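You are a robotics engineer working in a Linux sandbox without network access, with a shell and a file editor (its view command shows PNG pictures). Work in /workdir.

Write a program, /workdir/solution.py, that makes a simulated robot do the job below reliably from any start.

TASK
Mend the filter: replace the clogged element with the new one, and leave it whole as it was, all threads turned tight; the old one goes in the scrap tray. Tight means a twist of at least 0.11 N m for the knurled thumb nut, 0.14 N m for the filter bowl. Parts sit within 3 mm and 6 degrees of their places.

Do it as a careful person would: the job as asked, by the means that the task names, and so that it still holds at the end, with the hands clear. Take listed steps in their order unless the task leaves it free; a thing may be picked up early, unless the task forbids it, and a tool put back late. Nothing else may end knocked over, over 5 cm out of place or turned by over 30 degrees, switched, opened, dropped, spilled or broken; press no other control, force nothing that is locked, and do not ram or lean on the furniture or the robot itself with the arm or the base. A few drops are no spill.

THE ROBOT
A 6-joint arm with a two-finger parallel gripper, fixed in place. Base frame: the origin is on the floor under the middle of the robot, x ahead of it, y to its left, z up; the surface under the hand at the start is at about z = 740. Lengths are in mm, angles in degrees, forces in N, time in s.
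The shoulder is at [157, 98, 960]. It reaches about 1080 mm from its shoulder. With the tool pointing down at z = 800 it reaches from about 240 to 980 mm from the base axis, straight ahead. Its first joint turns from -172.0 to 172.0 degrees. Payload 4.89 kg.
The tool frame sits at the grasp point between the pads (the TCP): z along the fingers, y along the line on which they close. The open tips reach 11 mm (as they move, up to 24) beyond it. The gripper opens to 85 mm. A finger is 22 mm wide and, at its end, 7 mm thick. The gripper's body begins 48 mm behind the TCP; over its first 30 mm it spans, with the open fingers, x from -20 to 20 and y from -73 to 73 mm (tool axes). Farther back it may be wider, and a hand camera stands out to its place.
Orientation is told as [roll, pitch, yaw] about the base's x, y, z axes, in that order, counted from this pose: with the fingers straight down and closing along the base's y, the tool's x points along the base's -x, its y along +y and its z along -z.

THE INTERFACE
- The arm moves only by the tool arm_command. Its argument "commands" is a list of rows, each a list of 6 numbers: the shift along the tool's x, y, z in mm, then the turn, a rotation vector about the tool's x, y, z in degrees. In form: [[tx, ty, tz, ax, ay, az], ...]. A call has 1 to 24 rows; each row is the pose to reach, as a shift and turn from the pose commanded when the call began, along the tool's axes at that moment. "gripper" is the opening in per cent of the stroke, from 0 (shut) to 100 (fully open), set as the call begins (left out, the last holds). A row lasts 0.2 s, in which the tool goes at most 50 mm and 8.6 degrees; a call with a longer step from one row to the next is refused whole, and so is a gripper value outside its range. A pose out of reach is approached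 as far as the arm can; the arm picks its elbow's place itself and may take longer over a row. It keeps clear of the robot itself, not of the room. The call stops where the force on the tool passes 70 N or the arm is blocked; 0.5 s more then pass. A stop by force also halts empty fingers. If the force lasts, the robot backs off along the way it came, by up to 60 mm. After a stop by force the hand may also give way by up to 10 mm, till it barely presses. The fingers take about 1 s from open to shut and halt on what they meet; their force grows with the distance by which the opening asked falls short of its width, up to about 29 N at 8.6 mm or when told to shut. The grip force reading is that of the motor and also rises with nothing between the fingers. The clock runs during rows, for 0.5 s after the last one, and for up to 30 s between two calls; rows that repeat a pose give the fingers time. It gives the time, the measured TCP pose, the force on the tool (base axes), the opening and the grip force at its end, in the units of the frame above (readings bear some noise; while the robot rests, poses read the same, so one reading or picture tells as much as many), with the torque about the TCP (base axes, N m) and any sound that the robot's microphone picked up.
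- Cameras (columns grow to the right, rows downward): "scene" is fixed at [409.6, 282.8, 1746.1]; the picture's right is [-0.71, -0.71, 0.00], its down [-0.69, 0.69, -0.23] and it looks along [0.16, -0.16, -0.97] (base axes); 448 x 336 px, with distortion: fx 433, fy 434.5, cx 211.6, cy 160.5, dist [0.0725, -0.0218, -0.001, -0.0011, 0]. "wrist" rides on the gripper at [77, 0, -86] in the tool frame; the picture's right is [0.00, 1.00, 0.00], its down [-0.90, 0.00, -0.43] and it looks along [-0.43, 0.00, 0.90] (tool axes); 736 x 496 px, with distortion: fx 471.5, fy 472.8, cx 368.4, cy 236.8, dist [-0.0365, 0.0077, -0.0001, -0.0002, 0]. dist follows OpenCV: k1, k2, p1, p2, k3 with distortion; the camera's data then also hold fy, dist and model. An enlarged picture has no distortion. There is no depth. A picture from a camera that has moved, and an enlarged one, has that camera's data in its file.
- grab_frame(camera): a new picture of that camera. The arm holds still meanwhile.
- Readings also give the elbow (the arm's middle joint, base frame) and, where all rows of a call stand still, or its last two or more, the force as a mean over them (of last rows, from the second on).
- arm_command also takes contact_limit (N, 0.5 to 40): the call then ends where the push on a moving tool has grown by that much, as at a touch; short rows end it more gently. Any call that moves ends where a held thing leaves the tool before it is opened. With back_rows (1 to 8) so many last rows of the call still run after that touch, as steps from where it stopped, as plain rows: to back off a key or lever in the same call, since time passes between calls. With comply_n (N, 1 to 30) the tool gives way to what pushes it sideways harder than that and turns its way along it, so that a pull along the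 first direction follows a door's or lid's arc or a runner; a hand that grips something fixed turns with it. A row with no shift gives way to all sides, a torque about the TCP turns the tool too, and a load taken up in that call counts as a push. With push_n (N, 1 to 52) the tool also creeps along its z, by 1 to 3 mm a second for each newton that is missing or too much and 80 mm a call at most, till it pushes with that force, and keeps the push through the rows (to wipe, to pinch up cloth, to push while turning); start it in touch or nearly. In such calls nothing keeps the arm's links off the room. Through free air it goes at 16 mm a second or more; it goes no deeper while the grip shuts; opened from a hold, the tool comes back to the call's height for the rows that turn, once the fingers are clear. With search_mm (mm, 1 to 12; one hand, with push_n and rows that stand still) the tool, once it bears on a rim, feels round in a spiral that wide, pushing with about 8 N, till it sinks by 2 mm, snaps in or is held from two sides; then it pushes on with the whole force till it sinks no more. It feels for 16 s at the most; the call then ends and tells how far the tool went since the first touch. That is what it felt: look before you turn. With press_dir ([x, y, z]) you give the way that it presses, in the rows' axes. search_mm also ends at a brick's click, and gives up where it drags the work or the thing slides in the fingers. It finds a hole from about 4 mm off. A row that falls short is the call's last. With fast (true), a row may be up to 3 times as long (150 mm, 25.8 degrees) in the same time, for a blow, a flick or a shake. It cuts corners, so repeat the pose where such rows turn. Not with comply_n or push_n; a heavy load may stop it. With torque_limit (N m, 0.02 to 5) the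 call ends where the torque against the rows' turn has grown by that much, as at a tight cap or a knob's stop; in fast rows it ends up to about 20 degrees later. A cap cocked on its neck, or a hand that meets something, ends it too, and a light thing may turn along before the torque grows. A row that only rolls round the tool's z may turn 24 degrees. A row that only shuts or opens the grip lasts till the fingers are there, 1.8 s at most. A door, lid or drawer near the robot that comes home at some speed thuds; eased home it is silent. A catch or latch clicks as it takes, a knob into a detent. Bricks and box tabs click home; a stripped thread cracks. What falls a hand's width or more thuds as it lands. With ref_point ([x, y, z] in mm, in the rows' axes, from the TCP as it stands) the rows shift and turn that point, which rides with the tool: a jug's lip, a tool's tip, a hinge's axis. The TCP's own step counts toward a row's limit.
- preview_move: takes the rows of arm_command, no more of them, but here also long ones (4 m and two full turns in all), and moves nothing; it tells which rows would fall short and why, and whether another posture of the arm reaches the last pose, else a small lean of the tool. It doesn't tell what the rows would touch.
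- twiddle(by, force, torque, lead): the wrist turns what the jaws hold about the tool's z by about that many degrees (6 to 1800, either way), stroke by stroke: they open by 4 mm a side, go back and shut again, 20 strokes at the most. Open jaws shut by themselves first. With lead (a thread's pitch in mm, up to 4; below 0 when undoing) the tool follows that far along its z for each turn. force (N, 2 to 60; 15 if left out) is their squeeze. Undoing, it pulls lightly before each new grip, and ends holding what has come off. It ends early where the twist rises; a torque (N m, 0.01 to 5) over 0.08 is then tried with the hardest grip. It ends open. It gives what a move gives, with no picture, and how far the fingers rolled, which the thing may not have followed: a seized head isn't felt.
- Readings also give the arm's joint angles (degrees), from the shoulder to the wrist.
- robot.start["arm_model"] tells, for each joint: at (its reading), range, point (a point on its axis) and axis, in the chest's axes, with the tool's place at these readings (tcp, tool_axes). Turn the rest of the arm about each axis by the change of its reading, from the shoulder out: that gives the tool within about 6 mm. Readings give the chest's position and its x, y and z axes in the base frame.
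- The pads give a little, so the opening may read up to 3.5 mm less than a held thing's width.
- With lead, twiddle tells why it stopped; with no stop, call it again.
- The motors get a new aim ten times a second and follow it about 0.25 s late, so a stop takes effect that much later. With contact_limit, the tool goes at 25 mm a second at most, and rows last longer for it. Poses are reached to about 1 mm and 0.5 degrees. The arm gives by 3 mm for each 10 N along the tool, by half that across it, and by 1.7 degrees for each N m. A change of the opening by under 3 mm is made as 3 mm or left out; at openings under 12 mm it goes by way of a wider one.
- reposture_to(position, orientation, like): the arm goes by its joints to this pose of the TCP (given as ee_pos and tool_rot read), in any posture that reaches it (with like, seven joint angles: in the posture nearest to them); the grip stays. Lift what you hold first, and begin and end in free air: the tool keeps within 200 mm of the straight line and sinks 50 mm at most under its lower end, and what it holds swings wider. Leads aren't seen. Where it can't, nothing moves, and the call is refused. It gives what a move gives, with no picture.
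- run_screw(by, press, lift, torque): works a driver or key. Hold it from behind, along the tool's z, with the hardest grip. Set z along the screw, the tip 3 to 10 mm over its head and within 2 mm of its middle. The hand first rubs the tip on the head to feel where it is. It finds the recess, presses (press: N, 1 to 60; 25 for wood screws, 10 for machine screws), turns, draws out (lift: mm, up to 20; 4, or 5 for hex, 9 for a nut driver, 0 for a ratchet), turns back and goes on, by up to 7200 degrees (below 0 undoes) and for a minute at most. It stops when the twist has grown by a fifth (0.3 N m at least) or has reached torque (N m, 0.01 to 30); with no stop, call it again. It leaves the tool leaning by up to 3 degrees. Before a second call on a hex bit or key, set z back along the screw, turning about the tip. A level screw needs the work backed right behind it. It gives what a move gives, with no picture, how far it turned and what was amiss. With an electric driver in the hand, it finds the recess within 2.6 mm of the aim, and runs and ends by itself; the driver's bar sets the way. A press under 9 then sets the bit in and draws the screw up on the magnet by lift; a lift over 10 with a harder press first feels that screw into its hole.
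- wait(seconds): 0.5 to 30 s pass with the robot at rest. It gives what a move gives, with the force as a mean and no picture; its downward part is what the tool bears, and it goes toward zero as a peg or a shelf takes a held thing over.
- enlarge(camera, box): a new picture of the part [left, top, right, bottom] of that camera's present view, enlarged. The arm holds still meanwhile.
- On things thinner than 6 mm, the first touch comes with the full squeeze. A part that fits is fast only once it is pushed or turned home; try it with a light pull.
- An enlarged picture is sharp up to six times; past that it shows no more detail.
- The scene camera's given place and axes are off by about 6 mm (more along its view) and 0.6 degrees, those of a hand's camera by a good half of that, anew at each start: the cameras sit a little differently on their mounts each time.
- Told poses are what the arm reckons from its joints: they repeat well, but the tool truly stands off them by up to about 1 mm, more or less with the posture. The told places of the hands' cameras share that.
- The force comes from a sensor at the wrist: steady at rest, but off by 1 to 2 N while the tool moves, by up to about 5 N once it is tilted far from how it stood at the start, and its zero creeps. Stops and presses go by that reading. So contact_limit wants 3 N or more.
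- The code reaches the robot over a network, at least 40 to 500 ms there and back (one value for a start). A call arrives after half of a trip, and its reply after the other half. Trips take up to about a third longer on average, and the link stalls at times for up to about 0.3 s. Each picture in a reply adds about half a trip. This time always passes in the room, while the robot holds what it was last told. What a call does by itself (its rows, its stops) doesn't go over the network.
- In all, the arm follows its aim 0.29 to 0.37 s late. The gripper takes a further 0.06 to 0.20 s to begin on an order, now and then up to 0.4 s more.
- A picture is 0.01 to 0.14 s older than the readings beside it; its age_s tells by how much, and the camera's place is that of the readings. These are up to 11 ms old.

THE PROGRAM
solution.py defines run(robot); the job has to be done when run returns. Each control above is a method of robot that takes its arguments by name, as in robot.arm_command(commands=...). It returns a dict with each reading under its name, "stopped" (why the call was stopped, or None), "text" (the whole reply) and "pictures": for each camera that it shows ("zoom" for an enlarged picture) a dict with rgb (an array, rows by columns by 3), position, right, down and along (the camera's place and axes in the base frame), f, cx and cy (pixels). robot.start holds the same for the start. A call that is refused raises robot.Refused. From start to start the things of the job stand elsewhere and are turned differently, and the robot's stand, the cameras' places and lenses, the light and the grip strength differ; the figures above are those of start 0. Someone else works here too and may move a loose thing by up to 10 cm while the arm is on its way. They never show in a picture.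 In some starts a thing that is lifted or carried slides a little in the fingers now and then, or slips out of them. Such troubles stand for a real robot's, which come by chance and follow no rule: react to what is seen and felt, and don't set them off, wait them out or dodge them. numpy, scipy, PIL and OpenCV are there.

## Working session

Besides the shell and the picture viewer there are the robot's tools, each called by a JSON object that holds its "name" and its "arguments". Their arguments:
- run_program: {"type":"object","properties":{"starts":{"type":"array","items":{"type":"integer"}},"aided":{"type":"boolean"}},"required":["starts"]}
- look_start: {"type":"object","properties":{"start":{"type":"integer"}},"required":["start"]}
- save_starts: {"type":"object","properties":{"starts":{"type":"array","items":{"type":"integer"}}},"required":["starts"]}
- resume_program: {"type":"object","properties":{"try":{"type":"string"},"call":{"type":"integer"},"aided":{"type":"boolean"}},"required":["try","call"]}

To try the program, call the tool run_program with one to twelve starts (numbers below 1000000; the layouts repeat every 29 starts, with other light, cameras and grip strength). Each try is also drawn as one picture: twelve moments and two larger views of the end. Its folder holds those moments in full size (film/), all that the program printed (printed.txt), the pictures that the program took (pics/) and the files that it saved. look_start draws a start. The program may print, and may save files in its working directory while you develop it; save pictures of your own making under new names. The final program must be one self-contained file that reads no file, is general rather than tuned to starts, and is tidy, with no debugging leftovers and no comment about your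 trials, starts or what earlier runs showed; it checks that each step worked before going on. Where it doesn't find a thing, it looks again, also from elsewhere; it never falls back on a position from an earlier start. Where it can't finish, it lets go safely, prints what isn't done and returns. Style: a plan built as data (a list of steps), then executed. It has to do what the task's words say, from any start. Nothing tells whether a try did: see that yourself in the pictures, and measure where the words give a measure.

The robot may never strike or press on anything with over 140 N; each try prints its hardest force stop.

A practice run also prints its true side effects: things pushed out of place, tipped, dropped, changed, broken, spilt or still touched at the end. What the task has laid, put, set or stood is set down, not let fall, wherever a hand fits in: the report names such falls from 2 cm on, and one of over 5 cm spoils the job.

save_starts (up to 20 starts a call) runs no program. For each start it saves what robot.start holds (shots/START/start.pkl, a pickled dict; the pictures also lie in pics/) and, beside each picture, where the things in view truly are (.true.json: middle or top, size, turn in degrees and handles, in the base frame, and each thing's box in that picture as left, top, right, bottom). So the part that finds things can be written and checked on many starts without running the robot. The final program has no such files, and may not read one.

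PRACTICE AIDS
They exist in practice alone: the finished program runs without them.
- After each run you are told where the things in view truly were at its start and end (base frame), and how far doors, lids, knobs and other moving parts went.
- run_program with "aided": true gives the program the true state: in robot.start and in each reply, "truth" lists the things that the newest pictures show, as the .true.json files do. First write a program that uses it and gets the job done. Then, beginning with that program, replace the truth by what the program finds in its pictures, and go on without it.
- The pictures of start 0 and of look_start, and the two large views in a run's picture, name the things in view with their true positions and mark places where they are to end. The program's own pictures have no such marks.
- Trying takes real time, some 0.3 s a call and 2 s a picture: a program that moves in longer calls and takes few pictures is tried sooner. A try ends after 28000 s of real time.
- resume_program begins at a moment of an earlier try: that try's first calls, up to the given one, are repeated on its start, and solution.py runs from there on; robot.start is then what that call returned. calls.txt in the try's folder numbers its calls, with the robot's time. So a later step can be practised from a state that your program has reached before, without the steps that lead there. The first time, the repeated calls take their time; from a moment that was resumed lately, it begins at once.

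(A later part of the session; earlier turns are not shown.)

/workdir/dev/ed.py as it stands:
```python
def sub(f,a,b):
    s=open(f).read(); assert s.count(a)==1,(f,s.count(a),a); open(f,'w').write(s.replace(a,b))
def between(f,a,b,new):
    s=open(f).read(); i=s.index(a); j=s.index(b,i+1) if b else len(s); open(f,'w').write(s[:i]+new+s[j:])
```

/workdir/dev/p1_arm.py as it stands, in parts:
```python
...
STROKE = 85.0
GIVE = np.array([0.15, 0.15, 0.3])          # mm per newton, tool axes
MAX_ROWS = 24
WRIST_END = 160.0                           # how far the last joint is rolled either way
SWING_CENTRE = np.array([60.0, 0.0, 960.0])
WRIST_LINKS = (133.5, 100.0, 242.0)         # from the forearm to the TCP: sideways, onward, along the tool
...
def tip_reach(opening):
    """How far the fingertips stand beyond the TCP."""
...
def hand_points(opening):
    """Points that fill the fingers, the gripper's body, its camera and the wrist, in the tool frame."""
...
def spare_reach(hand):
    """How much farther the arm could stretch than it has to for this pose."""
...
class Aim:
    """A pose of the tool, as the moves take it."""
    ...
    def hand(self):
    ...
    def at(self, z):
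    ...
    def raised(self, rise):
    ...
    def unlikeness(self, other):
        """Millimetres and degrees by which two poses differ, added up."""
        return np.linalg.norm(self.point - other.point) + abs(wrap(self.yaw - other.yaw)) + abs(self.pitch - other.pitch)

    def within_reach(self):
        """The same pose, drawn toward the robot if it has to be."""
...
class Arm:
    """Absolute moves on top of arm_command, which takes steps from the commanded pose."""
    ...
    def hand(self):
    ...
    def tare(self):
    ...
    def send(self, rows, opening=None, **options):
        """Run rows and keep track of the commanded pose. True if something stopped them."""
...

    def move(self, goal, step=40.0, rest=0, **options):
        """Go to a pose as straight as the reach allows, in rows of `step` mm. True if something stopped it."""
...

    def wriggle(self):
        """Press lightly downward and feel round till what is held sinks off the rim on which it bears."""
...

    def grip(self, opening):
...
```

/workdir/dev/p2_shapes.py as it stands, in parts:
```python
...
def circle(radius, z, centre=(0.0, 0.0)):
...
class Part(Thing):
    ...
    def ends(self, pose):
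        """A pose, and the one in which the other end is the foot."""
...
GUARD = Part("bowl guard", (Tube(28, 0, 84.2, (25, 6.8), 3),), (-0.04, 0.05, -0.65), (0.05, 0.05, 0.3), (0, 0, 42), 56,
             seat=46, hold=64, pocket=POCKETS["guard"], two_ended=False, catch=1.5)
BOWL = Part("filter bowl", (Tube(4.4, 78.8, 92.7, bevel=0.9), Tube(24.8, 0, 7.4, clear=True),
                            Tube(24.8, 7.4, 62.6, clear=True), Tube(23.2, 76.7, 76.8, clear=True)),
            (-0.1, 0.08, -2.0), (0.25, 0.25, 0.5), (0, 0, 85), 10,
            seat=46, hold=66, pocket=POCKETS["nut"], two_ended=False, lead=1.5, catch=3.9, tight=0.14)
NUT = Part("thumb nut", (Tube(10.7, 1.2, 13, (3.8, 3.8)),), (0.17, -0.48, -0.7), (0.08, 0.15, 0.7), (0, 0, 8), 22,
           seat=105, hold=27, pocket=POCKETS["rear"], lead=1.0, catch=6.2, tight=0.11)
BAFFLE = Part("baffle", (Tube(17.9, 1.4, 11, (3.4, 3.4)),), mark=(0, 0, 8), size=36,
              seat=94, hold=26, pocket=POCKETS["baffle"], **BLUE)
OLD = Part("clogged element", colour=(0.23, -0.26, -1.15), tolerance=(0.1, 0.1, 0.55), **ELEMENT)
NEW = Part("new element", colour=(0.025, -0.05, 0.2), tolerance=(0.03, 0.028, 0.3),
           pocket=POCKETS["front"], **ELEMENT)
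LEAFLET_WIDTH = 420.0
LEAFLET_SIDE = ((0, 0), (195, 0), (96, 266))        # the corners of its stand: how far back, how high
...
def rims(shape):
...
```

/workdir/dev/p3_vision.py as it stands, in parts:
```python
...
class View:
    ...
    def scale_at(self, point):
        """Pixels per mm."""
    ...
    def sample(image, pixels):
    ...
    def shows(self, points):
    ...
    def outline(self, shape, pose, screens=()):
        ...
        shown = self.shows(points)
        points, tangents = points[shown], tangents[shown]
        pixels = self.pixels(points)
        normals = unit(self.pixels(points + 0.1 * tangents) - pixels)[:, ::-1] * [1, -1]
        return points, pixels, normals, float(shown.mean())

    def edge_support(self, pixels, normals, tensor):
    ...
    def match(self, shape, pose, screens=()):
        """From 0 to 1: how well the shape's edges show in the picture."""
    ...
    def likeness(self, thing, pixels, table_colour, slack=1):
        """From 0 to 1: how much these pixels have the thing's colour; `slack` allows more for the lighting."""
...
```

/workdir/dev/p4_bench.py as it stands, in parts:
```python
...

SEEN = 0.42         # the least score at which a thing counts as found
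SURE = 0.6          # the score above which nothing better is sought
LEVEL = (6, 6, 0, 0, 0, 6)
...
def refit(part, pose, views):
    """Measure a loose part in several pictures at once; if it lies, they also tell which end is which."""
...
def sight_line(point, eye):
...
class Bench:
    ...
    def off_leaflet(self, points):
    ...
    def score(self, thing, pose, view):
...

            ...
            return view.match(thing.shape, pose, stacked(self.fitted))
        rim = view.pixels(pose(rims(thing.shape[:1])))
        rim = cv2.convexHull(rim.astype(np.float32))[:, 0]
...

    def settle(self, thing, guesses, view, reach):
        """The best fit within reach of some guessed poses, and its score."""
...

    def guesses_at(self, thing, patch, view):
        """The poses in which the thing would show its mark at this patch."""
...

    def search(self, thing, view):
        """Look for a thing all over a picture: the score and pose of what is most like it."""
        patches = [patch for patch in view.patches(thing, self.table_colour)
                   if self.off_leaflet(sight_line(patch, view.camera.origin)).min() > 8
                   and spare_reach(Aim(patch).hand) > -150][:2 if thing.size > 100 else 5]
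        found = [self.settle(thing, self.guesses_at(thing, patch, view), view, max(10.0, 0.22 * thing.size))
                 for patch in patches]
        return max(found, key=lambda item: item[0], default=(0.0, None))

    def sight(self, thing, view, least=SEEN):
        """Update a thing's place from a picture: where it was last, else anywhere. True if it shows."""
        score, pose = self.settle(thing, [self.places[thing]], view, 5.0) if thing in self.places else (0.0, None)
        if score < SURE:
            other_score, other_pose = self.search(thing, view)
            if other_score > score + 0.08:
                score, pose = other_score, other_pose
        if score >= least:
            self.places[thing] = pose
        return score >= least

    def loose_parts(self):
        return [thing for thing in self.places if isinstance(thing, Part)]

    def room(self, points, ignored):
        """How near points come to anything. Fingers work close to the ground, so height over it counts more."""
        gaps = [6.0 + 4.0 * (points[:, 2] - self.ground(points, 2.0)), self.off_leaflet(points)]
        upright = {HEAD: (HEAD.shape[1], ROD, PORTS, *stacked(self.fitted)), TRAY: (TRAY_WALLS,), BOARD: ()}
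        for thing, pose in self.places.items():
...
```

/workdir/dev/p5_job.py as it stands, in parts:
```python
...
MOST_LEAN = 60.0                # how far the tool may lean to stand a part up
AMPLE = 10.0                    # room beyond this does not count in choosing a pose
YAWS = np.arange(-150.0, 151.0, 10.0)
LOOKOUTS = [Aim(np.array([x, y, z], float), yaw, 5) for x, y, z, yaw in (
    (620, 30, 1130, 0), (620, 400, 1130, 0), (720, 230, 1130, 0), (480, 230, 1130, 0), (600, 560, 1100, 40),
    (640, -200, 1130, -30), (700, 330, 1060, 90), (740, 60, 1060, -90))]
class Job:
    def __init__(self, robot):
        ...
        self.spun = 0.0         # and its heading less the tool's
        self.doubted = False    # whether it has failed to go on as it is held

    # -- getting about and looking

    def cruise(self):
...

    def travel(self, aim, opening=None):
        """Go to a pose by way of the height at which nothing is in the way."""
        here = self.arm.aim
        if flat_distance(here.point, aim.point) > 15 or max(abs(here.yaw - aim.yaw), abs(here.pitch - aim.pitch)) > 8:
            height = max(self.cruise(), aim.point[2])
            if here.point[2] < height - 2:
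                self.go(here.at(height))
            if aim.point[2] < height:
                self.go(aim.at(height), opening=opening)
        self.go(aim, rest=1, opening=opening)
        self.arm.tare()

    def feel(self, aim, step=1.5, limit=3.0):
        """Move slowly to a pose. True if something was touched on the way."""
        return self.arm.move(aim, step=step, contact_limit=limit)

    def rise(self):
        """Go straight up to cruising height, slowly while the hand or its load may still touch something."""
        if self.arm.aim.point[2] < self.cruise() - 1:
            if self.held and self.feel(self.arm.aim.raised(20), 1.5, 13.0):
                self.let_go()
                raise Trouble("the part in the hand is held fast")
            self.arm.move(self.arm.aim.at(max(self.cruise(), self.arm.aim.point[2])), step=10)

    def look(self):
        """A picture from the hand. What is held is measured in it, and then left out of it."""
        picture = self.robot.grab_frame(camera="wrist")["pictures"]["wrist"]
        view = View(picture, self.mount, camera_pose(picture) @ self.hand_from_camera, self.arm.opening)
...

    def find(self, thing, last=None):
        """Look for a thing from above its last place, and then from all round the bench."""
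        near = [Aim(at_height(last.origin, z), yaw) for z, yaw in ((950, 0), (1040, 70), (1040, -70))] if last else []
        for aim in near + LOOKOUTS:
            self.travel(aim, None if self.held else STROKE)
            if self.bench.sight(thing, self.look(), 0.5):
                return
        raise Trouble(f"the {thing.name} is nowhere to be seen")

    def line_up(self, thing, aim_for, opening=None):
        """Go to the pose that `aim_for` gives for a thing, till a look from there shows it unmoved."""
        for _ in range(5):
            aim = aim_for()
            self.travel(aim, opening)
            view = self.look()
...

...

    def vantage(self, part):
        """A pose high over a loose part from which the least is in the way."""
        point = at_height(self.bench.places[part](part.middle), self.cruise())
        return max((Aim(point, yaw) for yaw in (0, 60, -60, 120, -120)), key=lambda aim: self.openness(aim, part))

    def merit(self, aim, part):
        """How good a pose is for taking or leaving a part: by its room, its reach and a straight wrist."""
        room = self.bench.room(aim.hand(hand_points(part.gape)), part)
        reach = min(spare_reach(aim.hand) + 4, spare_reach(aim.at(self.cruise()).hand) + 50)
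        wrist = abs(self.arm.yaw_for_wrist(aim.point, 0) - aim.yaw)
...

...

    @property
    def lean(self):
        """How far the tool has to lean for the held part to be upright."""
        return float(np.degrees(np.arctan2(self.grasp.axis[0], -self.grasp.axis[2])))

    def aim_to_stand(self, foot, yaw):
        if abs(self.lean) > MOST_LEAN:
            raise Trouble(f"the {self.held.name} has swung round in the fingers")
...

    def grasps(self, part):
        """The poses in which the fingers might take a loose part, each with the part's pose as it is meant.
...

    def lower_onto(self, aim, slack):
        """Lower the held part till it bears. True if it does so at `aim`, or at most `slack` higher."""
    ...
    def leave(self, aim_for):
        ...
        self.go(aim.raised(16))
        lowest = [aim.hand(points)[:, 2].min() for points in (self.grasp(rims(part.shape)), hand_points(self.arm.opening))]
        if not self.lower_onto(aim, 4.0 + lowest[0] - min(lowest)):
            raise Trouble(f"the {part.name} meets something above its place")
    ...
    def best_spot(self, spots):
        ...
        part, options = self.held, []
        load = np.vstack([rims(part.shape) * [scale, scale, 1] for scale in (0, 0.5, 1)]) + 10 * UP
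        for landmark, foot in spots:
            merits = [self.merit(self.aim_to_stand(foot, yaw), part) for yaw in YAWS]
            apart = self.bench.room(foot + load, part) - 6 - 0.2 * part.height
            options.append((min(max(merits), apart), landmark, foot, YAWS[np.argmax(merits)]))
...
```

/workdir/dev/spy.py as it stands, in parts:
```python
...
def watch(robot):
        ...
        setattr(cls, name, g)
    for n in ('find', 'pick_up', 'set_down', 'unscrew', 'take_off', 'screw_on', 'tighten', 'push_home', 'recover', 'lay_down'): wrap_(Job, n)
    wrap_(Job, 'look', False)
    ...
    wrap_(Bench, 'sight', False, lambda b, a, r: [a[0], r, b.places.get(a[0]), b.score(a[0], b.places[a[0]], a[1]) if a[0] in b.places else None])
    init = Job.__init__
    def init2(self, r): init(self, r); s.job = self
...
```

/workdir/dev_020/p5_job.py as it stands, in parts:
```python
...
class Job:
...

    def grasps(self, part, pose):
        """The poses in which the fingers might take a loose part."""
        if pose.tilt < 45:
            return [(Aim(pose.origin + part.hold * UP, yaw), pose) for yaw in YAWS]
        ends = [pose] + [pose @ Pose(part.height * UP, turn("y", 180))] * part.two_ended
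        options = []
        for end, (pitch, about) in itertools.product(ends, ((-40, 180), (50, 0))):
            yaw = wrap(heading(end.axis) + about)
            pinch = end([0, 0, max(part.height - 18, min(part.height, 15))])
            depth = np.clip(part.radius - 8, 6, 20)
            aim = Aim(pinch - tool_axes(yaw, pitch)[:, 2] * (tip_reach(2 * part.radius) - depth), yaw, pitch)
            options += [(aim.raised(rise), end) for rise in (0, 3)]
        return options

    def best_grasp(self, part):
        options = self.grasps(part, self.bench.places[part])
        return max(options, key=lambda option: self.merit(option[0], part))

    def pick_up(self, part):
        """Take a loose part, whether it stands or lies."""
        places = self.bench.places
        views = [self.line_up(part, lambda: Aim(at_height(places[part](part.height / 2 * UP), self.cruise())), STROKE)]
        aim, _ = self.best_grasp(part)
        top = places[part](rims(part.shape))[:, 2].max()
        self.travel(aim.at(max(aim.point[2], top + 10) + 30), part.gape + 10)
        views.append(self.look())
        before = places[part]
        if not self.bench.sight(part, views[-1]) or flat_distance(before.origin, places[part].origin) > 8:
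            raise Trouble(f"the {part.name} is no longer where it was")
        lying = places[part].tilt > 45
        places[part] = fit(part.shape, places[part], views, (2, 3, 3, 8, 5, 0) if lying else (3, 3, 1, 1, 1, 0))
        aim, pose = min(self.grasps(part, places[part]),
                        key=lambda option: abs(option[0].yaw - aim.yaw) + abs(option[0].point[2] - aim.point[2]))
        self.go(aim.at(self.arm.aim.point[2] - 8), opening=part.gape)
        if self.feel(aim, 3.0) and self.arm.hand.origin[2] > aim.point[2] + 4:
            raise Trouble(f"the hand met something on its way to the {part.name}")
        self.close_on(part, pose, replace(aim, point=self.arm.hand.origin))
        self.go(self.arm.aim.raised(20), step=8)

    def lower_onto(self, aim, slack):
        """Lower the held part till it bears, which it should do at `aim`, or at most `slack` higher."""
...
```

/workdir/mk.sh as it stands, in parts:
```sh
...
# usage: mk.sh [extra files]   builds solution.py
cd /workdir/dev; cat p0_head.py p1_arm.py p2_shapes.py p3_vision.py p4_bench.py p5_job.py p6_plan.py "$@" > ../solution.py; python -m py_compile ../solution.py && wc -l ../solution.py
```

```bash
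cd /workdir; rm -rf dev_024; mkdir dev_024; cp dev/p[0-6]*.py dev_024/; cd dev; python - <<'E'
from ed import *
# ---- arm
sub('p1_arm.py','''        return np.linalg.norm(self.point - other.point) + abs(wrap(self.yaw - other.yaw)) + abs(self.pitch - other.pitch)
''','''        turns = abs(wrap(self.yaw - other.yaw)) + abs(self.pitch - other.pitch)
        return float(np.linalg.norm(self.point - other.point)) + turns

    def way_to(self, goal, step):
        """The poses on the straight way to another, one for each row, at most `step` mm apart."""
        shift, swing, lean = goal.point - self.point, goal.yaw - self.yaw, goal.pitch - self.pitch
        count = int(np.ceil(max(np.linalg.norm(shift) / step, np.hypot(swing, lean) / 7.6, 1)))
        return [Aim(self.point + share * shift, self.yaw + share * swing, self.pitch + share * lean)
                for share in np.arange(1, count + 1) / count]
''')
between('p1_arm.py','    def move(self, goal','    def wriggle','''    def follow(self, way, **options):
        """Go through poses, each as nearly as the reach allows. True if something stopped it."""
        for done in range(0, len(way), MAX_ROWS):
            rows = [self.commanded.inverse @ aim.within_reach().hand for aim in way[done:done + MAX_ROWS]]
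            rows = [[*row.origin, *Rotation.from_matrix(row.axes).as_rotvec(degrees=True)] for row in rows]
            if self.send(rows, **options):
                return True
        return False

    def move(self, goal, step=None, rest=0, **options):
        """Go straight to a pose, in rows of `step` mm, and stay for `rest` rows. True if something stopped it."""
        step = step or (CARRYING_STEP if self.held_width else EMPTY_STEP)
        return self.follow(self.aim.way_to(goal, step) + [goal] * rest, **options)

''')
sub('p1_arm.py','MAX_ROWS = 24\n','MAX_ROWS = 24\nEMPTY_STEP, CARRYING_STEP = 40.0, 15.0      # mm a row\n')
# ---- shapes
sub('p2_shapes.py','''    @property
    def middle(self):''','''    @property
    def body(self):
        """Points on its rims, and across its ends."""
        return np.vstack([rims(self.shape) * [scale, scale, 1] for scale in (0, 0.5, 1)])

    @property
    def middle(self):''')
sub('p2_shapes.py','LEAFLET_WIDTH = ','BOWL_RING = circle(24.2, 3.7)                       # the black ring round the clear bowl\'s mouth\nLEAFLET_WIDTH = ')
# ---- vision
sub('p3_vision.py','''        points, tangents = points[shown], tangents[shown]
        pixels = self.pixels(points)
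        normals = unit(self.pixels(points + 0.1 * tangents) - pixels)[:, ::-1] * [1, -1]
        return points, pixels, normals, float(shown.mean())
''','''        return points[shown], *self.curve(points[shown], tangents[shown]), float(shown.mean())

    def curve(self, points, tangents):
        """The pixels of points on a curve, and its normals there."""
        pixels = self.pixels(points)
        return pixels, unit(self.pixels(points + 0.1 * tangents) - pixels)[:, ::-1] * [1, -1]

    def dark_line(self, points, tangents):
        """From 0 to 1: how much of a curve is darker than what lies on both sides of it."""
        pixels, normals = self.curve(points, tangents)
        across = self.scale_at(points.mean(0)) * np.array([-7, -1.5, 0, 1.5, 7])[:, None, None] * normals
        light = np.log(self.sample(self.rgb, pixels + across).mean(-1) + 6)
        darker = light[[0, -1]].min(0) - light[1:-1].min(0)
        shown = self.shows(points)
        return float((darker / 0.25).clip(0, 1) @ shown / max(shown.sum(), len(shown) / 2))
''')
# ---- bench
sub('p4_bench.py','''SEEN = 0.42         # the least score at which a thing counts as found
''','''STILL = 0.3         # the least score at which a thing counts as being where it was
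SEEN = 0.42         # the least score at which it counts as found elsewhere
''')
between('p4_bench.py','        rim = view.pixels(pose(rims','    def settle','''        edges = view.match(thing.shape, pose)
        if thing is BOWL and pose.tilt > 45:
            points, tangents = BOWL_RING
            return float(np.sqrt(edges * view.dark_line(pose(points), tangents @ pose.axes.T)))
        rim = cv2.convexHull(view.pixels(pose(rims(thing.shape[:1]))).astype(np.float32))[:, 0]
        middle = (rim.min(0) + rim.max(0)) / 2
        inside, outside, shaded = (
            view.likeness(thing, middle + scale * (rim - middle), self.table_colour, slack).mean()
            for scale, slack in ((0.8, 1), (1.5, 1), (0.8, 3)))
        return edges * float(max(min((inside - outside) / 0.25, 1), 0.8 * min(shaded / 0.35, 1)))

''')
between('p4_bench.py','    def search','    def loose_parts','''    def search(self, thing, view):
        """Look for a thing all over a picture: the score and pose of what is most like it.

        A part is less likely where it would stick in something else.
        """
        patches = [patch for patch in view.patches(thing, self.table_colour)
                   if self.off_leaflet(sight_line(patch, view.camera.origin)).min() > 0
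                   and spare_reach(Aim(patch).hand) > -150][:2 if thing.size > 100 else 7]
        found = [self.settle(thing, self.guesses_at(thing, patch, view), view, max(10.0, 0.22 * thing.size))
                 for patch in patches]
        if isinstance(thing, Part):
            found = [(score * (1 if self.room(pose([thing.middle]), thing) > 0 else 0.7), pose)
                     for score, pose in found]
        return max(found, key=lambda item: item[0], default=(0.0, None))

    def sight(self, thing, view, least=STILL):
        """Update a thing's place from a picture: where it was last, else anywhere. True if it shows."""
        score, pose = self.settle(thing, [self.places[thing]], view, 5.0) if thing in self.places else (0.0, None)
        if score < SURE:
            other_score, other_pose = self.search(thing, view)
            if other_score > max(score + 0.08, SEEN):
                score, pose = other_score, other_pose
        if score >= least:
            self.places[thing] = pose
        return score >= least

''')
# ---- job
sub('p5_job.py','''        self.doubted = False    # whether it has failed to go on as it is held
''','''        self.doubted = False    # whether it has failed to go on as it is held
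        self.balked = []        # the poses in which the fingers have failed to get hold of a loose part
''')
between('p5_job.py','    def travel(self','    def feel','''    def travel(self, aim, opening=None):
        """Go to a pose by way of the height at which nothing is in the way."""
        here = self.arm.aim
        if flat_distance(here.point, aim.point) > 15 or max(abs(here.yaw - aim.yaw), abs(here.pitch - aim.pitch)) > 8:
            height = max(self.cruise(), aim.point[2])
            if self.held and here.point[2] < height - 2:
                self.carry(aim.at(height))
            elif here.point[2] < height - 2:
                self.go(here.at(height))
            if aim.point[2] < height:
                self.go(aim.at(height), opening=opening)
        self.go(aim, rest=1, opening=opening)
        self.arm.tare()

    def carry(self, aim):
        """Take the held part up to a high pose, keeping it as low on the way as what stands about allows."""
        load = np.vstack([hand_points(self.arm.opening), self.grasp(self.held.body)])
        way = [self.arm.aim]
        for stage in way[0].way_to(aim.at(way[0].point[2]), CARRYING_STEP):
            while (way[-1].point[2] < aim.point[2]
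                   and self.bench.room(stage.at(way[-1].point[2]).within_reach().hand(load), None) < BERTH):
                way.append(way[-1].at(min(way[-1].point[2] + CARRYING_STEP, aim.point[2])))
            way.append(stage.at(way[-1].point[2]))
        if self.arm.follow(way[1:] + way[-1].way_to(aim, CARRYING_STEP)):
            raise Trouble("the arm was stopped on its way")

''')
sub('p5_job.py','AMPLE = 10.0 ','BERTH = 20.0                    # how wide a berth a carried part gives to other things\nAMPLE = 10.0 ')
between('p5_job.py','    def find(self','    def line_up','''    def find(self, thing, last=None):
        """Look for a thing from above its last place, and then from all round the bench."""
        near = [Aim(at_height(last.origin, z), yaw) for z, yaw in ((950, 0), (1040, 70), (1040, -70))] if last else []
        best = (SEEN - 0.05, None)
        for aim in near + LOOKOUTS:
            self.travel(aim, None if self.held else STROKE)
            best = max(best, self.bench.search(thing, self.look()), key=lambda item: item[0])
            if best[0] > 0.52:
                break
        if best[1] is None:
            raise Trouble(f"the {thing.name} is nowhere to be seen")
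        self.bench.places[thing] = best[1]

''')
between('p5_job.py','    def vantage','    def merit','''    def vantage(self, part):
        """A pose high over a loose part from which the least is in the way."""
        point = at_height(self.bench.places[part](part.middle), self.cruise())
        aims = [Aim(point, yaw) for yaw in (0, 60, -60, 120, -120)]
        aims = [aim for aim in aims if self.bench.room(aim.within_reach().hand(hand_points(STROKE)), part) > AMPLE]
        return max(aims, key=lambda aim: self.openness(aim, part), default=Aim(point).raised(60))

''')
between('p5_job.py','    def grasps(self','    def lower_onto','''    def grasps(self, part, pose):
        """The poses in which the fingers might take a loose part, each with the part's pose as it is meant.

        One that lies is best taken aslant from its top, so that it can be stood up; or else about its middle.
        """
        if pose.tilt < 45:
            return [(Aim(pose.origin + part.hold * UP, yaw), pose) for yaw in YAWS]
        neck = max(part.height - 18, min(part.height, 15))
        ways = [(end, neck, pitch, about) for end in part.ends(pose)[:1 + part.two_ended]
                for pitch, about in ((-40, 180), (50, 0))]
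        ways += [(pose, *way) for way in itertools.product(part.wall / 2 + np.array([0, -8, 8]),
                                                           (0, -20, 25), (0, 180))]
        options = []
        for end, along, pitch, about in ways:
            yaw = wrap(heading(end.axis) + about)
            depth = np.clip(part.radius - 8, 6, 20 if abs(pitch) > 30 else 12)
            aim = Aim(end(along * UP) - tool_axes(yaw, pitch)[:, 2] * (tip_reach(2 * part.radius) - depth), yaw, pitch)
            options += [(aim.raised(rise), end) for rise in (0, 3)]
        return options

    def hover(self, aim, part):
        """The pose above a grasp from which the hand has its last look."""
        top = self.bench.places[part](rims(part.shape))[:, 2].max()
        return aim.at(max(aim.point[2], top + 10) + 30)

    def best_grasp(self, part):
        def worth(option):
            aim, pose = option
            uprighting = -aim.hand.axis @ pose.axis > np.cos(np.radians(MOST_LEAN))
            failures = sum(aim.unlikeness(other) < 25 for other in self.balked)
            return (min(self.merit(aim, part), AMPLE if uprighting else 2.0) - 8 * failures
                    + 2 * max(self.openness(self.hover(aim, part), part), 0))

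        return max(self.grasps(part, self.bench.places[part]), key=worth)

    def drag(self, part):
        """Press the shut fingers on top of a hemmed-in part, and roll or slide it to where there is more room."""
        pose = self.bench.places[part]
        lying = pose.tilt > 45

        def promise(way):
            there = Pose(pose.origin + 25 * way, pose.axes)
            path = self.bench.room(np.vstack([there(part.body), there(part.body) - 12 * way]) + 3 * UP, part)
            return min(path, 5) + max(self.merit(aim, part) for aim, _ in self.grasps(part, there))

        way = max((turn("z", heading(pose.axis) + angle)[:, 0] for angle in range(90, 450, 180 if lying else 45)),
                  key=promise)
        top = pose(part.wall / 2 * UP) + part.radius * UP - 5 * way if lying else pose(part.height * UP)
        aim = max((Aim(top + tip_reach(0) * UP, yaw) for yaw in YAWS), key=lambda aim: self.merit(aim, part, 0))
        self.travel(aim.raised(20), 0)
        if not self.feel(aim.raised(-8)):
            raise Trouble(f"the {part.name} is no longer where it was")
        self.go(replace(self.arm.aim, point=self.arm.aim.point + 24 * way), step=3, push_n=4.0)
        self.go(self.arm.aim.raised(15), step=5)
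        self.balked = []

    def make_room(self, part):
        """Get a good look at a loose part, and drag one that is low or lies out of a tight place."""
        for _ in range(5):
            view = self.line_up(part, lambda: self.vantage(part), STROKE)
            tall = self.bench.places[part].tilt < 45 and part.height > 2 * part.radius
            if tall or (len(self.balked) < 2 and self.merit(self.best_grasp(part)[0], part) > -0.5):
                return view
            self.drag(part)
        raise Trouble(f"the {part.name} is hemmed in")

    def approach(self, part):
        """Bring the open hand over a loose part and measure that closely. Gives the grasp to be made."""
        places = self.bench.places
        views = [self.make_room(part)]
        for _ in range(3):
            meant, pose = self.best_grasp(part)
            self.travel(self.hover(meant, part), part.gape + 10)
            if self.openness(self.arm.aim, part) < 0.5:
                return meant, pose
            views.append(self.look())
            seen = self.bench.sight(part, views[-1], STILL / 2)
            if not seen or flat_distance(pose(part.middle), places[part](part.middle)) > 10:
                break
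            places[part] = refit(part, places[part], views)
            aim, pose = min(self.grasps(part, places[part]), key=lambda option: option[0].unlikeness(meant))
            if aim.unlikeness(meant) < 30:
                return aim, pose
        self.balked.append(meant)
        raise Trouble(f"the {part.name} is no longer where it was")

    def pick_up(self, part):
        """Take a loose part, whether it stands or lies."""
        aim, pose = self.approach(part)
        self.balked.append(aim)
        self.go(aim.at(self.arm.aim.point[2] - 8), opening=part.gape)
        if self.feel(aim, 3.0) and self.arm.hand.origin[2] > aim.point[2] + 4:
            raise Trouble(f"the hand met something on its way to the {part.name}")
        self.close_on(part, pose, replace(aim, point=self.arm.hand.origin))
        self.balked = []
        self.go(self.arm.aim.raised(25), step=8)

''')
sub('p5_job.py','''    def merit(self, aim, part):''','''    def merit(self, aim, part, opening=None):''')
sub('p5_job.py','''hand_points(part.gape)), part)
        reach''','''hand_points(part.gape if opening is None else opening)), part)
        reach''')
sub('p5_job.py','''        load = np.vstack([rims(part.shape) * [scale, scale, 1] for scale in (0, 0.5, 1)]) + 10 * UP
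''','')
sub('p5_job.py','self.bench.room(foot + load, part)','self.bench.room(foot + part.body + 10 * UP, part)')
sub('p5_job.py','''        lowest = [aim.hand(points)[:, 2].min() for points in (self.grasp(rims(part.shape)), hand_points(self.arm.opening))]
''','''        lowest = [aim.hand(points)[:, 2].min() for points in (self.grasp(part.body), hand_points(self.arm.opening))]
''')
sub('spy.py',"'recover', 'lay_down')","'recover', 'lay_down', 'drag', 'carry')")
sub('spy.py',"    init = Job.__init__","    wrap_(Bench, 'search', False, lambda b, a, r: [a[0], r])\n    init = Job.__init__")
E
grep -n "def cruise" -A4 p5_job.py; cd ..; ./mk.sh spy.py; cd dev; python t16.py 0 6 28 27 5 | awk '{print $1,$2,$7,"found",$15,$17}' | paste - - - | column -t
```

```text
30:    def cruise(self):
31-        """The height of the TCP at which the hand can go anywhere."""
32-        return CRUISE + max(24.0, self.held.hold if self.held else 0.0)
33-
34-    def go(self, aim, **options):
1595 ../solution.pybash: column: command not found
```

```bash
cd /workdir/dev; python t16.py 0 6 28 27 5 | sed 's/match.*score/sc/; s/patch.*|//; s/tilt.*//' | paste - - -
```

```text
0 87 sc 0.69  found 0.67 err 2 	0 90 sc 0.66  found 0.66 err 0 	0 92 sc 0.69  found 0.68 err 0 
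0 94 sc 0.74  found 0.74 err 1 	0 96 sc 0.78  found 0.26 err 128 	0 103 sc 0.51  found 0.50 err 0 
6 299 sc 0.66  found 0.29 err 45 	6 306 sc 0.54  found 0.47 err 5 	6 308 sc 0.50  found 0.41 err 14 
6 312 sc 0.56  found 0.42 err 1 	6 317 sc 0.50  found 0.36 err 3 	28 84 sc 0.57  found 0.57 err 0 
28 364 sc 0.76  found 0.42 err 95 	28 367 sc 0.74  found 0.30 err 225 	28 377 sc 0.54  found 0.33 err 396 
28 380 sc 0.66  found 0.27 err 103 	28 382 sc 0.71  found 0.39 err 6 	28 384 sc 0.70  found 0.58 err 6 
28 386 sc 0.58  found 0.56 err 11 	27 84 sc 0.42  found 0.36 err 6 	27 87 sc 0.76  found 0.76 err 1 
27 97 sc 0.62  found 0.54 err 3 	27 100 sc 0.59  found 0.49 err 4 	27 102 sc 0.53  found 0.46 err 1 
27 107 sc 0.63  found 0.61 err 3 	27 109 sc 0.51  found 0.41 err 33 	27 111 sc 0.48  found 0.48 err 2 
5 61 sc 0.76  found 0.76 err 0 	5 73 sc 0.69  found 0.66 err 1 	5 76 sc 0.59  found 0.59 err 1 
5 88 sc 0.68  found 0.66 err 1 	5 98 sc 0.75  found 0.75 err 1 	5 110 sc 0.69  found 0.66 err 1 
5 113 sc 0.59  found 0.59 err 1 	5 125 sc 0.69  found 0.66 err 1 	5 128 sc 0.59  found 0.59 err 1 
```

```bash
cd /workdir/dev; cat > drop.py <<'E'

# ---- development only: lets parts go on the way, to exercise the recovery
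_follow0 = Arm.follow
_D = {}
P_DROP = {GUARD: 0.4, BOWL: 0.4, NUT: 0.4, BAFFLE: 0.4, OLD: 0.4, NEW: 0.5}
def _follow(self, way, **k):
    job = _D['s'].job
    key = (job.held, _D['s'].tag)
    if job.held and self.held_width and flat_distance(way[0].point, way[-1].point) > 70 and key not in _D:
        _D[key] = True
        if _D['rng'].random() < P_DROP[job.held]:
            n = int(_D['rng'].integers(1, len(way)))
            _follow0(self, way[:n], **k)
            h = round(job.held_pose().origin[2] - TABLE)
            _D['s'].say('#### DROP', job.held.name, n, len(way), h); print('DROP', job.held.name, _D['s'].n, 'from', h)
            w = self.held_width
            self.send([[0] * 6] * 3, opening=w + 4)
            self.held_width = w
            self.grip(0)
            way = way[n:]
    return _follow0(self, way, **k)
Arm.follow = _follow
def run(robot):
    _D['rng'] = np.random.default_rng(int(abs(np.sum(robot.start['pictures']['wrist']['rgb'].astype(int)))) + SEED)
    _D['s'] = watch(robot); _run(_D['s'])
SEED = 2
E
cd ..; ./mk.sh spy.py drop.py
```

```text
1621 ../solution.py
```

{"name": "run_program", "arguments": {"starts": [26,27,28,0,1,3,5,6,7,13,15,19], "aided": true}}

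```text
start 26: the program ran to its end; ended at 1473 s after 627 calls; force stops 0; side effects: none; picture: runs/025_start26/film.png
truly, at the start (base frame, mm): filter head middle [668.0, 283.0, 796.0], turned -63.0 degrees; new element middle [761.0, 517.0, 773.0], turned -156.0 degrees; filter bowl middle [668.0, 283.0, 833.0], turned -63.0 degrees; bowl guard middle [668.0, 283.0, 828.0], turned -63.0 degrees; scrap tray top [746.0, 112.0, 744.0], turned -61.0 degrees
truly, at the end (base frame, mm): filter head middle [668.0, 283.0, 796.0], turned -63.0 degrees; new element middle [668.0, 283.0, 815.0], turned 173.0 degrees; baffle disc middle [669.0, 283.0, 839.0], turned -56.0 degrees; knurled thumb nut middle [668.0, 283.0, 851.0], turned 32.0 degrees; filter bowl middle [668.0, 283.0, 833.0], turned 109.0 degrees; bowl guard middle [789.0, 627.0, 794.0], turned 163.0 degrees; clogged element middle [745.0, 112.0, 763.0], turned -64.0 degrees; scrap tray top [746.0, 113.0, 744.0], turned -61.0 degrees; scrap tray middle [746.0, 113.0, 752.0], turned -61.0 degrees
DROP new element 27 from 39
stand the new element ready: it slipped out of the fingers
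DROP bowl guard 61 from 153
pull off the guard: it slipped out of the fingers
DROP thumb nut 189 from 154
unscrew the thumb nut: it slipped out of the fingers
DROP baffle 224 from 153
lift off the baffle: it slipped out of the fingers
DROP baffle 301 from 24
fit the baffle: it slipped out of the fingers
DROP thumb nut 340 from 37
screw the thumb nut tight: it slipped out of the fingers
DROP filter bowl 417 from 39
screw the bowl tight: it slipped out of the fingers
push the guard home: the hand met something on its way to the bowl guard
push the guard home: the hand met something on its way to the bowl guard
push the guard home: the fingers did not close squarely on the bowl guard
push the guard home: the hand met something on its way to the bowl guard
push the guard home: the fingers did not close squarely on the bowl guard
push the guard home: the hand met something on its way to the bowl guard
push the guard home: the hand met something on its way to the bowl guard
Not done: push the guard home; take the hand away

start 27: the program ran to its end; ended at 946 s after 437 calls; force stops 0; side effects: none; picture: runs/025_start27/film.png
truly, at the start (base frame, mm): filter head middle [723.0, 251.0, 796.0], turned -131.0 degrees; new element middle [749.0, 506.0, 773.0], turned -16.0 degrees; filter bowl middle [723.0, 251.0, 833.0], turned -131.0 degrees; bowl guard middle [723.0, 251.0, 828.0], turned -131.0 degrees; clogged element middle [723.0, 251.0, 815.0], turned -131.0 degrees; scrap tray top [690.0, 95.0, 744.0], turned -90.0 degrees
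truly, at the end (base frame, mm): filter head middle [723.0, 251.0, 796.0], turned -131.0 degrees; new element middle [710.0, 418.0, 771.0], turned -19.0 degrees; baffle disc middle [723.0, 251.0, 840.0], turned -131.0 degrees; filter bowl middle [788.0, 401.0, 801.0], turned -21.0 degrees; clogged element middle [723.0, 251.0, 815.0], turned -131.0 degrees; scrap tray top [690.0, 95.0, 744.0], turned -90.0 degrees; scrap tray middle [690.0, 95.0, 752.0], turned -90.0 degrees
DROP new element 25 from 125
stand the new element ready: it slipped out of the fingers
DROP filter bowl 92 from 153
unscrew the bowl: it slipped out of the fingers
DROP thumb nut 160 from 153
unscrew the thumb nut: it slipped out of the fingers
unscrew the thumb nut: the thumb nut cannot be kept in sight
unscrew the thumb nut: the thumb nut cannot be kept in sight
unscrew the thumb nut: the thumb nut cannot be kept in sight
unscrew the thumb nut: the thumb nut cannot be kept in sight
unscrew the thumb nut: the thumb nut cannot be kept in sight
unscrew the thumb nut: the thumb nut cannot be kept in sight
Not done: unscrew the thumb nut; lift off the baffle; put the clogged element in the scrap tray; fit the new element; fit the baffle; screw the thumb nut tight; screw the bowl tight; push the guard home; take the hand away

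start 28: the program ran to its end; ended at 813 s after 507 calls; force stops 0; side effects: none; picture: runs/025_start28/film.png
truly, at the start (base frame, mm): filter head middle [750.0, 185.0, 796.0], turned -112.0 degrees; new element middle [784.0, 389.0, 773.0], turned 151.0 degrees; filter bowl middle [750.0, 185.0, 833.0], turned -112.0 degrees; bowl guard middle [750.0, 185.0, 828.0], turned -112.0 degrees; scrap tray top [758.0, 11.0, 744.0], turned -110.0 degrees; scrap tray middle [758.0, 11.0, 752.0], turned -110.0 degrees
truly, at the end (base frame, mm): filter head middle [750.0, 185.0, 796.0], turned -112.0 degrees; new element middle [739.0, 387.0, 771.0], turned 151.0 degrees; baffle disc middle [750.0, 185.0, 839.0], turned -112.0 degrees; knurled thumb nut middle [750.0, 185.0, 851.0], turned -112.0 degrees; filter bowl middle [750.0, 185.0, 833.0], turned -112.0 degrees; bowl guard middle [902.0, 325.0, 768.0], turned 62.0 degrees; clogged element middle [750.0, 185.0, 815.0], turned -112.0 degrees; scrap tray top [758.0, 11.0, 744.0], turned -110.0 degrees; scrap tray middle [758.0, 11.0, 752.0], turned -110.0 degrees
DROP bowl guard 45 from 153
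pull off the guard: it slipped out of the fingers
pull off the guard: the bowl guard cannot be kept in sight
pull off the guard: the bowl guard cannot be kept in sight
pull off the guard: the bowl guard cannot be kept in sight
pull off the guard: the bowl guard cannot be kept in sight
pull off the guard: the bowl guard cannot be kept in sight
pull off the guard: the bowl guard cannot be kept in sight
Not done: pull off the guard; unscrew the bowl; unscrew the thumb nut; lift off the baffle; put the clogged element in the scrap tray; fit the new element; fit the baffle; screw the thumb nut tight; screw the bowl tight; push the guard home; take the hand away

start 0: the program ran to its end; ended at 951 s after 477 calls; force stops 0; side effects: none; picture: runs/025_start0/film.png
truly, at the start (base frame, mm): filter head middle [686.0, 140.0, 796.0], turned -121.0 degrees; new element middle [534.0, 428.0, 773.0], turned -107.0 degrees; filter bowl middle [686.0, 140.0, 833.0], turned -121.0 degrees; bowl guard middle [686.0, 140.0, 828.0], turned -121.0 degrees; scrap tray top [549.0, -48.0, 744.0], turned -78.0 degrees; scrap tray middle [549.0, -48.0, 752.0], turned -78.0 degrees
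truly, at the end (base frame, mm): filter head middle [686.0, 139.0, 796.0], turned -121.0 degrees; knurled thumb nut middle [686.0, 139.0, 851.0], turned 13.0 degrees; filter bowl middle [686.0, 139.0, 833.0], turned 122.0 degrees; bowl guard middle [686.0, 139.0, 828.0], turned 171.0 degrees; clogged element middle [549.0, -48.0, 763.0], turned -121.0 degrees; scrap tray top [549.0, -48.0, 744.0], turned -78.0 degrees; scrap tray middle [549.0, -48.0, 752.0], turned -78.0 degrees
DROP thumb nut 130 from 153
unscrew the thumb nut: it slipped out of the fingers
DROP new element 208 from 37
fit the new element: it slipped out of the fingers
DROP thumb nut 265 from 27
screw the thumb nut tight: it slipped out of the fingers
DROP bowl guard 372 from 157
push the guard home: it slipped out of the fingers
push the guard home: the bowl guard is no longer where it was
push the guard home: it slipped out of the fingers
push the guard home: it slipped out of the fingers
The filter is mended.

start 1: the program ran to its end; ended at 1358 s after 616 calls; force stops 0; side effects: none; picture: runs/025_start1/film.png
truly, at the start (base frame, mm): filter head middle [707.0, 168.0, 796.0], turned -80.0 degrees; new element middle [733.0, 416.0, 773.0], turned 15.0 degrees; filter bowl middle [707.0, 168.0, 833.0], turned -80.0 degrees; bowl guard middle [707.0, 168.0, 828.0], turned -80.0 degrees; scrap tray top [710.0, -13.0, 744.0], turned -128.0 degrees
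truly, at the end (base frame, mm): filter head middle [705.0, 167.0, 796.0], turned -81.0 degrees; filter bowl middle [705.0, 167.0, 833.0], turned -177.0 degrees; bowl guard middle [705.0, 167.0, 828.0], turned 75.0 degrees; clogged element middle [711.0, -13.0, 763.0], turned -157.0 degrees; scrap tray top [710.0, -13.0, 744.0], turned -128.0 degrees; scrap tray middle [710.0, -13.0, 752.0], turned -128.0 degrees
DROP bowl guard 43 from 153
pull off the guard: the bowl guard meets something above its place
pull off the guard: the bowl guard meets something above its place
pull off the guard: the bowl guard meets something above its place
pull off the guard: it slipped out of the fingers
DROP filter bowl 127 from 153
unscrew the bowl: it slipped out of the fingers
lift off the baffle: it slipped out of the fingers
DROP clogged element 256 from 152
put the clogged element in the scrap tray: it slipped out of the fingers
DROP baffle 316 from 114
fit the baffle: it slipped out of the fingers
screw the bowl tight: the filter bowl has slid in the fingers
screw the bowl tight: the filter bowl meets something above its place
screw the bowl tight: the filter bowl meets something above its place
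DROP bowl guard 499 from 37
push the guard home: it slipped out of the fingers
push the guard home: the bowl guard has slid in the fingers
push the guard home: it slipped out of the fingers
push the guard home: it slipped out of the fingers
The filter is mended.

start 3: the program ran to its end; ended at 611 s after 305 calls; force stops 0; side effects: filter element on the floor; picture: runs/025_start3/film.png
truly, at the start (base frame, mm): filter head middle [880.0, 155.0, 796.0], turned -72.0 degrees; new element middle [869.0, 302.0, 754.0], turned 17.0 degrees; filter bowl middle [880.0, 155.0, 833.0], turned -72.0 degrees; bowl guard middle [880.0, 155.0, 828.0], turned -72.0 degrees; scrap tray top [744.0, -21.0, 744.0], turned -91.0 degrees; scrap tray middle [744.0, -21.0, 752.0], turned -91.0 degrees
truly, at the end (base frame, mm): filter head middle [880.0, 155.0, 796.0], turned -72.0 degrees; new element middle [651.0, 673.0, 14.0], turned -30.0 degrees; filter bowl middle [880.0, 155.0, 833.0], turned -72.0 degrees; bowl guard middle [880.0, 155.0, 828.0], turned -72.0 degrees; clogged element middle [880.0, 155.0, 815.0], turned -72.0 degrees; scrap tray top [744.0, -21.0, 744.0], turned -91.0 degrees; scrap tray middle [744.0, -21.0, 752.0], turned -91.0 degrees
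DROP new element 24 from 133
stand the new element ready: it slipped out of the fingers
stand the new element ready: the new element is hemmed in
stand the new element ready: the new element is no longer where it was
stand the new element ready: the new element is no longer where it was
stand the new element ready: the new element is no longer where it was
stand the new element ready: the new element is no longer where it was
stand the new element ready: the new element is no longer where it was
Not done: stand the new element ready; pull off the guard; unscrew the bowl; unscrew the thumb nut; lift off the baffle; put the clogged element in the scrap tray; fit the new element; fit the baffle; screw the thumb nut tight; screw the bowl tight; push the guard home; take the hand away

start 5: the program ran to its end; ended at 805 s after 402 calls; force stops 0; side effects: none; picture: runs/025_start5/film.png
truly, at the start (base frame, mm): filter head middle [668.0, 212.0, 796.0], turned -82.0 degrees; new element middle [597.0, 441.0, 773.0], turned -169.0 degrees; filter bowl middle [668.0, 212.0, 833.0], turned -82.0 degrees; bowl guard middle [668.0, 212.0, 828.0], turned -82.0 degrees; scrap tray top [601.0, 51.0, 744.0], turned -105.0 degrees; filter service board middle [636.0, 547.0, 747.0], turned -89.0 degrees; scrap tray middle [601.0, 51.0, 752.0], turned -105.0 degrees
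truly, at the end (base frame, mm): filter head middle [669.0, 210.0, 796.0], turned -83.0 degrees; knurled thumb nut middle [669.0, 210.0, 851.0], turned -1.0 degrees; filter bowl middle [669.0, 210.0, 833.0], turned -71.0 degrees; bowl guard middle [669.0, 210.0, 828.0], turned -85.0 degrees; clogged element middle [600.0, 53.0, 763.0], turned -82.0 degrees; scrap tray top [601.0, 51.0, 744.0], turned -105.0 degrees; scrap tray middle [601.0, 51.0, 752.0], turned -105.0 degrees
DROP filter bowl 56 from 153
unscrew the bowl: it slipped out of the fingers
DROP thumb nut 232 from 36
screw the thumb nut tight: it slipped out of the fingers
DROP bowl guard 337 from 37
push the guard home: the bowl guard meets something above its place
The filter is mended.

start 6: the program ran to its end; ended at 963 s after 477 calls; force stops 0; side effects: none; picture: runs/025_start6/film.png
truly, at the start (base frame, mm): filter head middle [746.0, 55.0, 796.0], turned -34.0 degrees; new element middle [690.0, 359.0, 773.0], turned 17.0 degrees; filter bowl middle [746.0, 55.0, 833.0], turned -34.0 degrees; bowl guard middle [746.0, 55.0, 828.0], turned -34.0 degrees; clogged element middle [746.0, 55.0, 815.0], turned -34.0 degrees; scrap tray top [710.0, -106.0, 744.0], turned -95.0 degrees; scrap tray middle [710.0, -106.0, 752.0], turned -95.0 degrees; filter service board middle [740.0, 342.0, 747.0], turned -90.0 degrees
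truly, at the end (base frame, mm): filter head middle [745.0, 54.0, 796.0], turned -34.0 degrees; new element middle [745.0, 55.0, 815.0], turned 77.0 degrees; knurled thumb nut middle [745.0, 54.0, 851.0], turned 39.0 degrees; filter bowl middle [745.0, 54.0, 833.0], turned -149.0 degrees; bowl guard middle [745.0, 54.0, 828.0], turned 89.0 degrees; clogged element middle [709.0, -106.0, 763.0], turned -36.0 degrees; scrap tray top [710.0, -106.0, 744.0], turned -95.0 degrees; scrap tray middle [710.0, -106.0, 752.0], turned -95.0 degrees
pull off the guard: it slipped out of the fingers
unscrew the thumb nut: it slipped out of the fingers
lift off the baffle: it slipped out of the fingers
DROP bowl guard 429 from 38
push the guard home: the bowl guard has slid in the fingers
The filter is mended.

start 7: the program ran to its end; ended at 2189 s after 1006 calls; force stops 2, the hardest at 70 N; side effects: filter bowl on the floor; picture: runs/025_start7/film.png
truly, at the start (base frame, mm): filter head middle [704.0, 112.0, 796.0], turned -118.0 degrees; new element middle [614.0, 310.0, 773.0], turned 46.0 degrees; filter bowl middle [704.0, 112.0, 833.0], turned -118.0 degrees; bowl guard middle [704.0, 112.0, 828.0], turned -118.0 degrees; scrap tray top [678.0, -65.0, 744.0], turned -84.0 degrees; scrap tray middle [678.0, -65.0, 752.0], turned -84.0 degrees
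truly, at the end (base frame, mm): filter head middle [699.0, 100.0, 796.0], turned -113.0 degrees; new element middle [698.0, 100.0, 815.0], turned 29.0 degrees; baffle disc middle [698.0, 101.0, 839.0], turned 32.0 degrees; knurled thumb nut middle [699.0, 100.0, 851.0], turned 91.0 degrees; filter bowl middle [110.0, 925.0, 24.0], turned -90.0 degrees; bowl guard middle [656.0, 426.0, 794.0], turned -118.0 degrees; clogged element middle [677.0, -64.0, 763.0], turned -118.0 degrees; scrap tray top [678.0, -65.0, 744.0], turned -84.0 degrees; scrap tray middle [678.0, -65.0, 752.0], turned -84.0 degrees; air filter leaflet middle [929.0, 128.0, 873.0], turned -98.0 degrees
truly, parts that move: white mailer left front ear turns from 90 (shut) to 0 (open) degrees: -0 at the start, -0 to -0 on the way, -0 at the end; white mailer front wall turns from 90 (shut) to 0 (open) degrees: 0 at the start, 0 to 0 on the way, 0 at the end; white mailer right front ear turns from 90 (shut) to 0 (open) degrees: -0 at the start, -0 to -0 on the way, -0 at the end
DROP bowl guard 43 from 154
pull off the guard: it slipped out of the fingers
DROP thumb nut 144 from 153
unscrew the thumb nut: it slipped out of the fingers
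DROP baffle 185 from 153
lift off the baffle: it slipped out of the fingers
lift off the baffle: it slipped out of the fingers
DROP new element 256 from 37
fit the new element: it slipped out of the fingers
fit the new element: it slipped out of the fingers
DROP baffle 305 from 129
fit the baffle: it slipped out of the fingers
fit the baffle: the fingers did not close squarely on the baffle
fit the baffle: the fingers did not close squarely on the baffle
screw the bowl tight: the arm was stopped on its way
screw the bowl tight: the arm was stopped on its way
screw the bowl tight: the filter bowl is no longer where it was
screw the bowl tight: the fingers did not close squarely on the filter bowl
screw the bowl tight: the fingers did not close squarely on the filter bowl
screw the bowl tight: the filter bowl cannot be kept in sight
screw the bowl tight: the filter bowl is no longer where it was
Not done: screw the bowl tight; push the guard home; take the hand away

start 13: the program ran to its end; ended at 2277 s after 928 calls; force stops 0; side effects: scrap tray was pushed out of place; filter clogged was dropped, not set down; scrap tray was dropped, not set down; picture: runs/025_start13/film.png
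truly, at the start (base frame, mm): filter head middle [760.0, 70.0, 796.0], turned -156.0 degrees; new element middle [769.0, 242.0, 754.0], turned 59.0 degrees; filter bowl middle [760.0, 70.0, 833.0], turned -156.0 degrees; bowl guard middle [760.0, 70.0, 828.0], turned -156.0 degrees; clogged element middle [760.0, 70.0, 815.0], turned -156.0 degrees; scrap tray top [667.0, -82.0, 744.0], turned -101.0 degrees; scrap tray middle [667.0, -82.0, 752.0], turned -101.0 degrees
truly, at the end (base frame, mm): filter head middle [760.0, 70.0, 796.0], turned -156.0 degrees; new element middle [643.0, 332.0, 771.0], turned -68.0 degrees; baffle disc middle [743.0, 350.0, 757.0], turned 124.0 degrees; knurled thumb nut middle [710.0, 293.0, 758.0], turned 128.0 degrees; filter bowl middle [675.0, 394.0, 801.0], turned -71.0 degrees; bowl guard middle [778.0, 410.0, 794.0], turned -156.0 degrees; scrap tray top [685.0, 245.0, 758.0], turned -105.0 degrees; scrap tray middle [684.0, 243.0, 766.0], turned -105.0 degrees
DROP new element 24 from 91
stand the new element ready: it slipped out of the fingers
DROP clogged element 185 from 153
put the clogged element in the scrap tray: it slipped out of the fingers
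put the clogged element in the scrap tray: the scrap tray cannot be kept in sight
put the clogged element in the scrap tray: the scrap tray cannot be kept in sight
put the clogged element in the scrap tray: the scrap tray cannot be kept in sight
put the clogged element in the scrap tray: the scrap tray cannot be kept in sight
put the clogged element in the scrap tray: the scrap tray cannot be kept in sight
put the clogged element in the scrap tray: the scrap tray cannot be kept in sight
DROP clogged element 896 from 259
let go safely: it slipped out of the fingers
let go safely: the clogged element is nowhere to be seen
Not done: put the clogged element in the scrap tray; fit the new element; fit the baffle; screw the thumb nut tight; screw the bowl tight; push the guard home; take the hand away

start 15: the program ran to its end; ended at 833 s after 397 calls; force stops 0; side effects: none; picture: runs/025_start15/film.png
truly, at the start (base frame, mm): filter head middle [698.0, 205.0, 796.0], turned -145.0 degrees; new element middle [737.0, 415.0, 759.0], turned 25.0 degrees; filter bowl middle [698.0, 205.0, 833.0], turned -145.0 degrees; bowl guard middle [698.0, 205.0, 828.0], turned -145.0 degrees; clogged element middle [698.0, 205.0, 815.0], turned -145.0 degrees; scrap tray top [640.0, 45.0, 744.0], turned -90.0 degrees; scrap tray middle [640.0, 45.0, 752.0], turned -90.0 degrees
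truly, at the end (base frame, mm): filter head middle [681.0, 238.0, 796.0], turned -160.0 degrees; new element middle [681.0, 238.0, 815.0], turned 104.0 degrees; knurled thumb nut middle [681.0, 238.0, 851.0], turned -22.0 degrees; filter bowl middle [681.0, 238.0, 833.0], turned 85.0 degrees; bowl guard middle [681.0, 238.0, 828.0], turned -90.0 degrees; clogged element middle [639.0, 48.0, 763.0], turned -160.0 degrees; scrap tray top [640.0, 45.0, 744.0], turned -90.0 degrees; scrap tray middle [640.0, 45.0, 752.0], turned -90.0 degrees
DROP bowl guard 22 from 152
pull off the guard: the bowl guard meets something above its place
DROP new element 185 from 144
fit the new element: it slipped out of the fingers
DROP thumb nut 271 from 67
screw the thumb nut tight: it slipped out of the fingers
The filter is mended.

start 19: the program ran to its end; ended at 809 s after 419 calls; force stops 0; side effects: none; picture: runs/025_start19/film.png
truly, at the start (base frame, mm): filter head middle [829.0, 191.0, 796.0], turned -114.0 degrees; new element middle [787.0, 349.0, 773.0], turned -112.0 degrees; bowl guard middle [829.0, 191.0, 828.0], turned -114.0 degrees; scrap tray top [773.0, 21.0, 744.0], turned -66.0 degrees
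truly, at the end (base frame, mm): filter head middle [828.0, 191.0, 796.0], turned -114.0 degrees; new element middle [828.0, 191.0, 815.0], turned -70.0 degrees; filter bowl middle [828.0, 191.0, 833.0], turned 129.0 degrees; bowl guard middle [828.0, 191.0, 828.0], turned 138.0 degrees; clogged element middle [773.0, 22.0, 763.0], turned -112.0 degrees; scrap tray top [773.0, 21.0, 744.0], turned -66.0 degrees; scrap tray middle [773.0, 21.0, 752.0], turned -66.0 degrees
DROP new element 23 from 126
stand the new element ready: it slipped out of the fingers
DROP bowl guard 37 from 153
pull off the guard: it slipped out of the fingers
DROP baffle 160 from 153
lift off the baffle: it slipped out of the fingers
screw the thumb nut tight: it slipped out of the fingers
The filter is mended.
```

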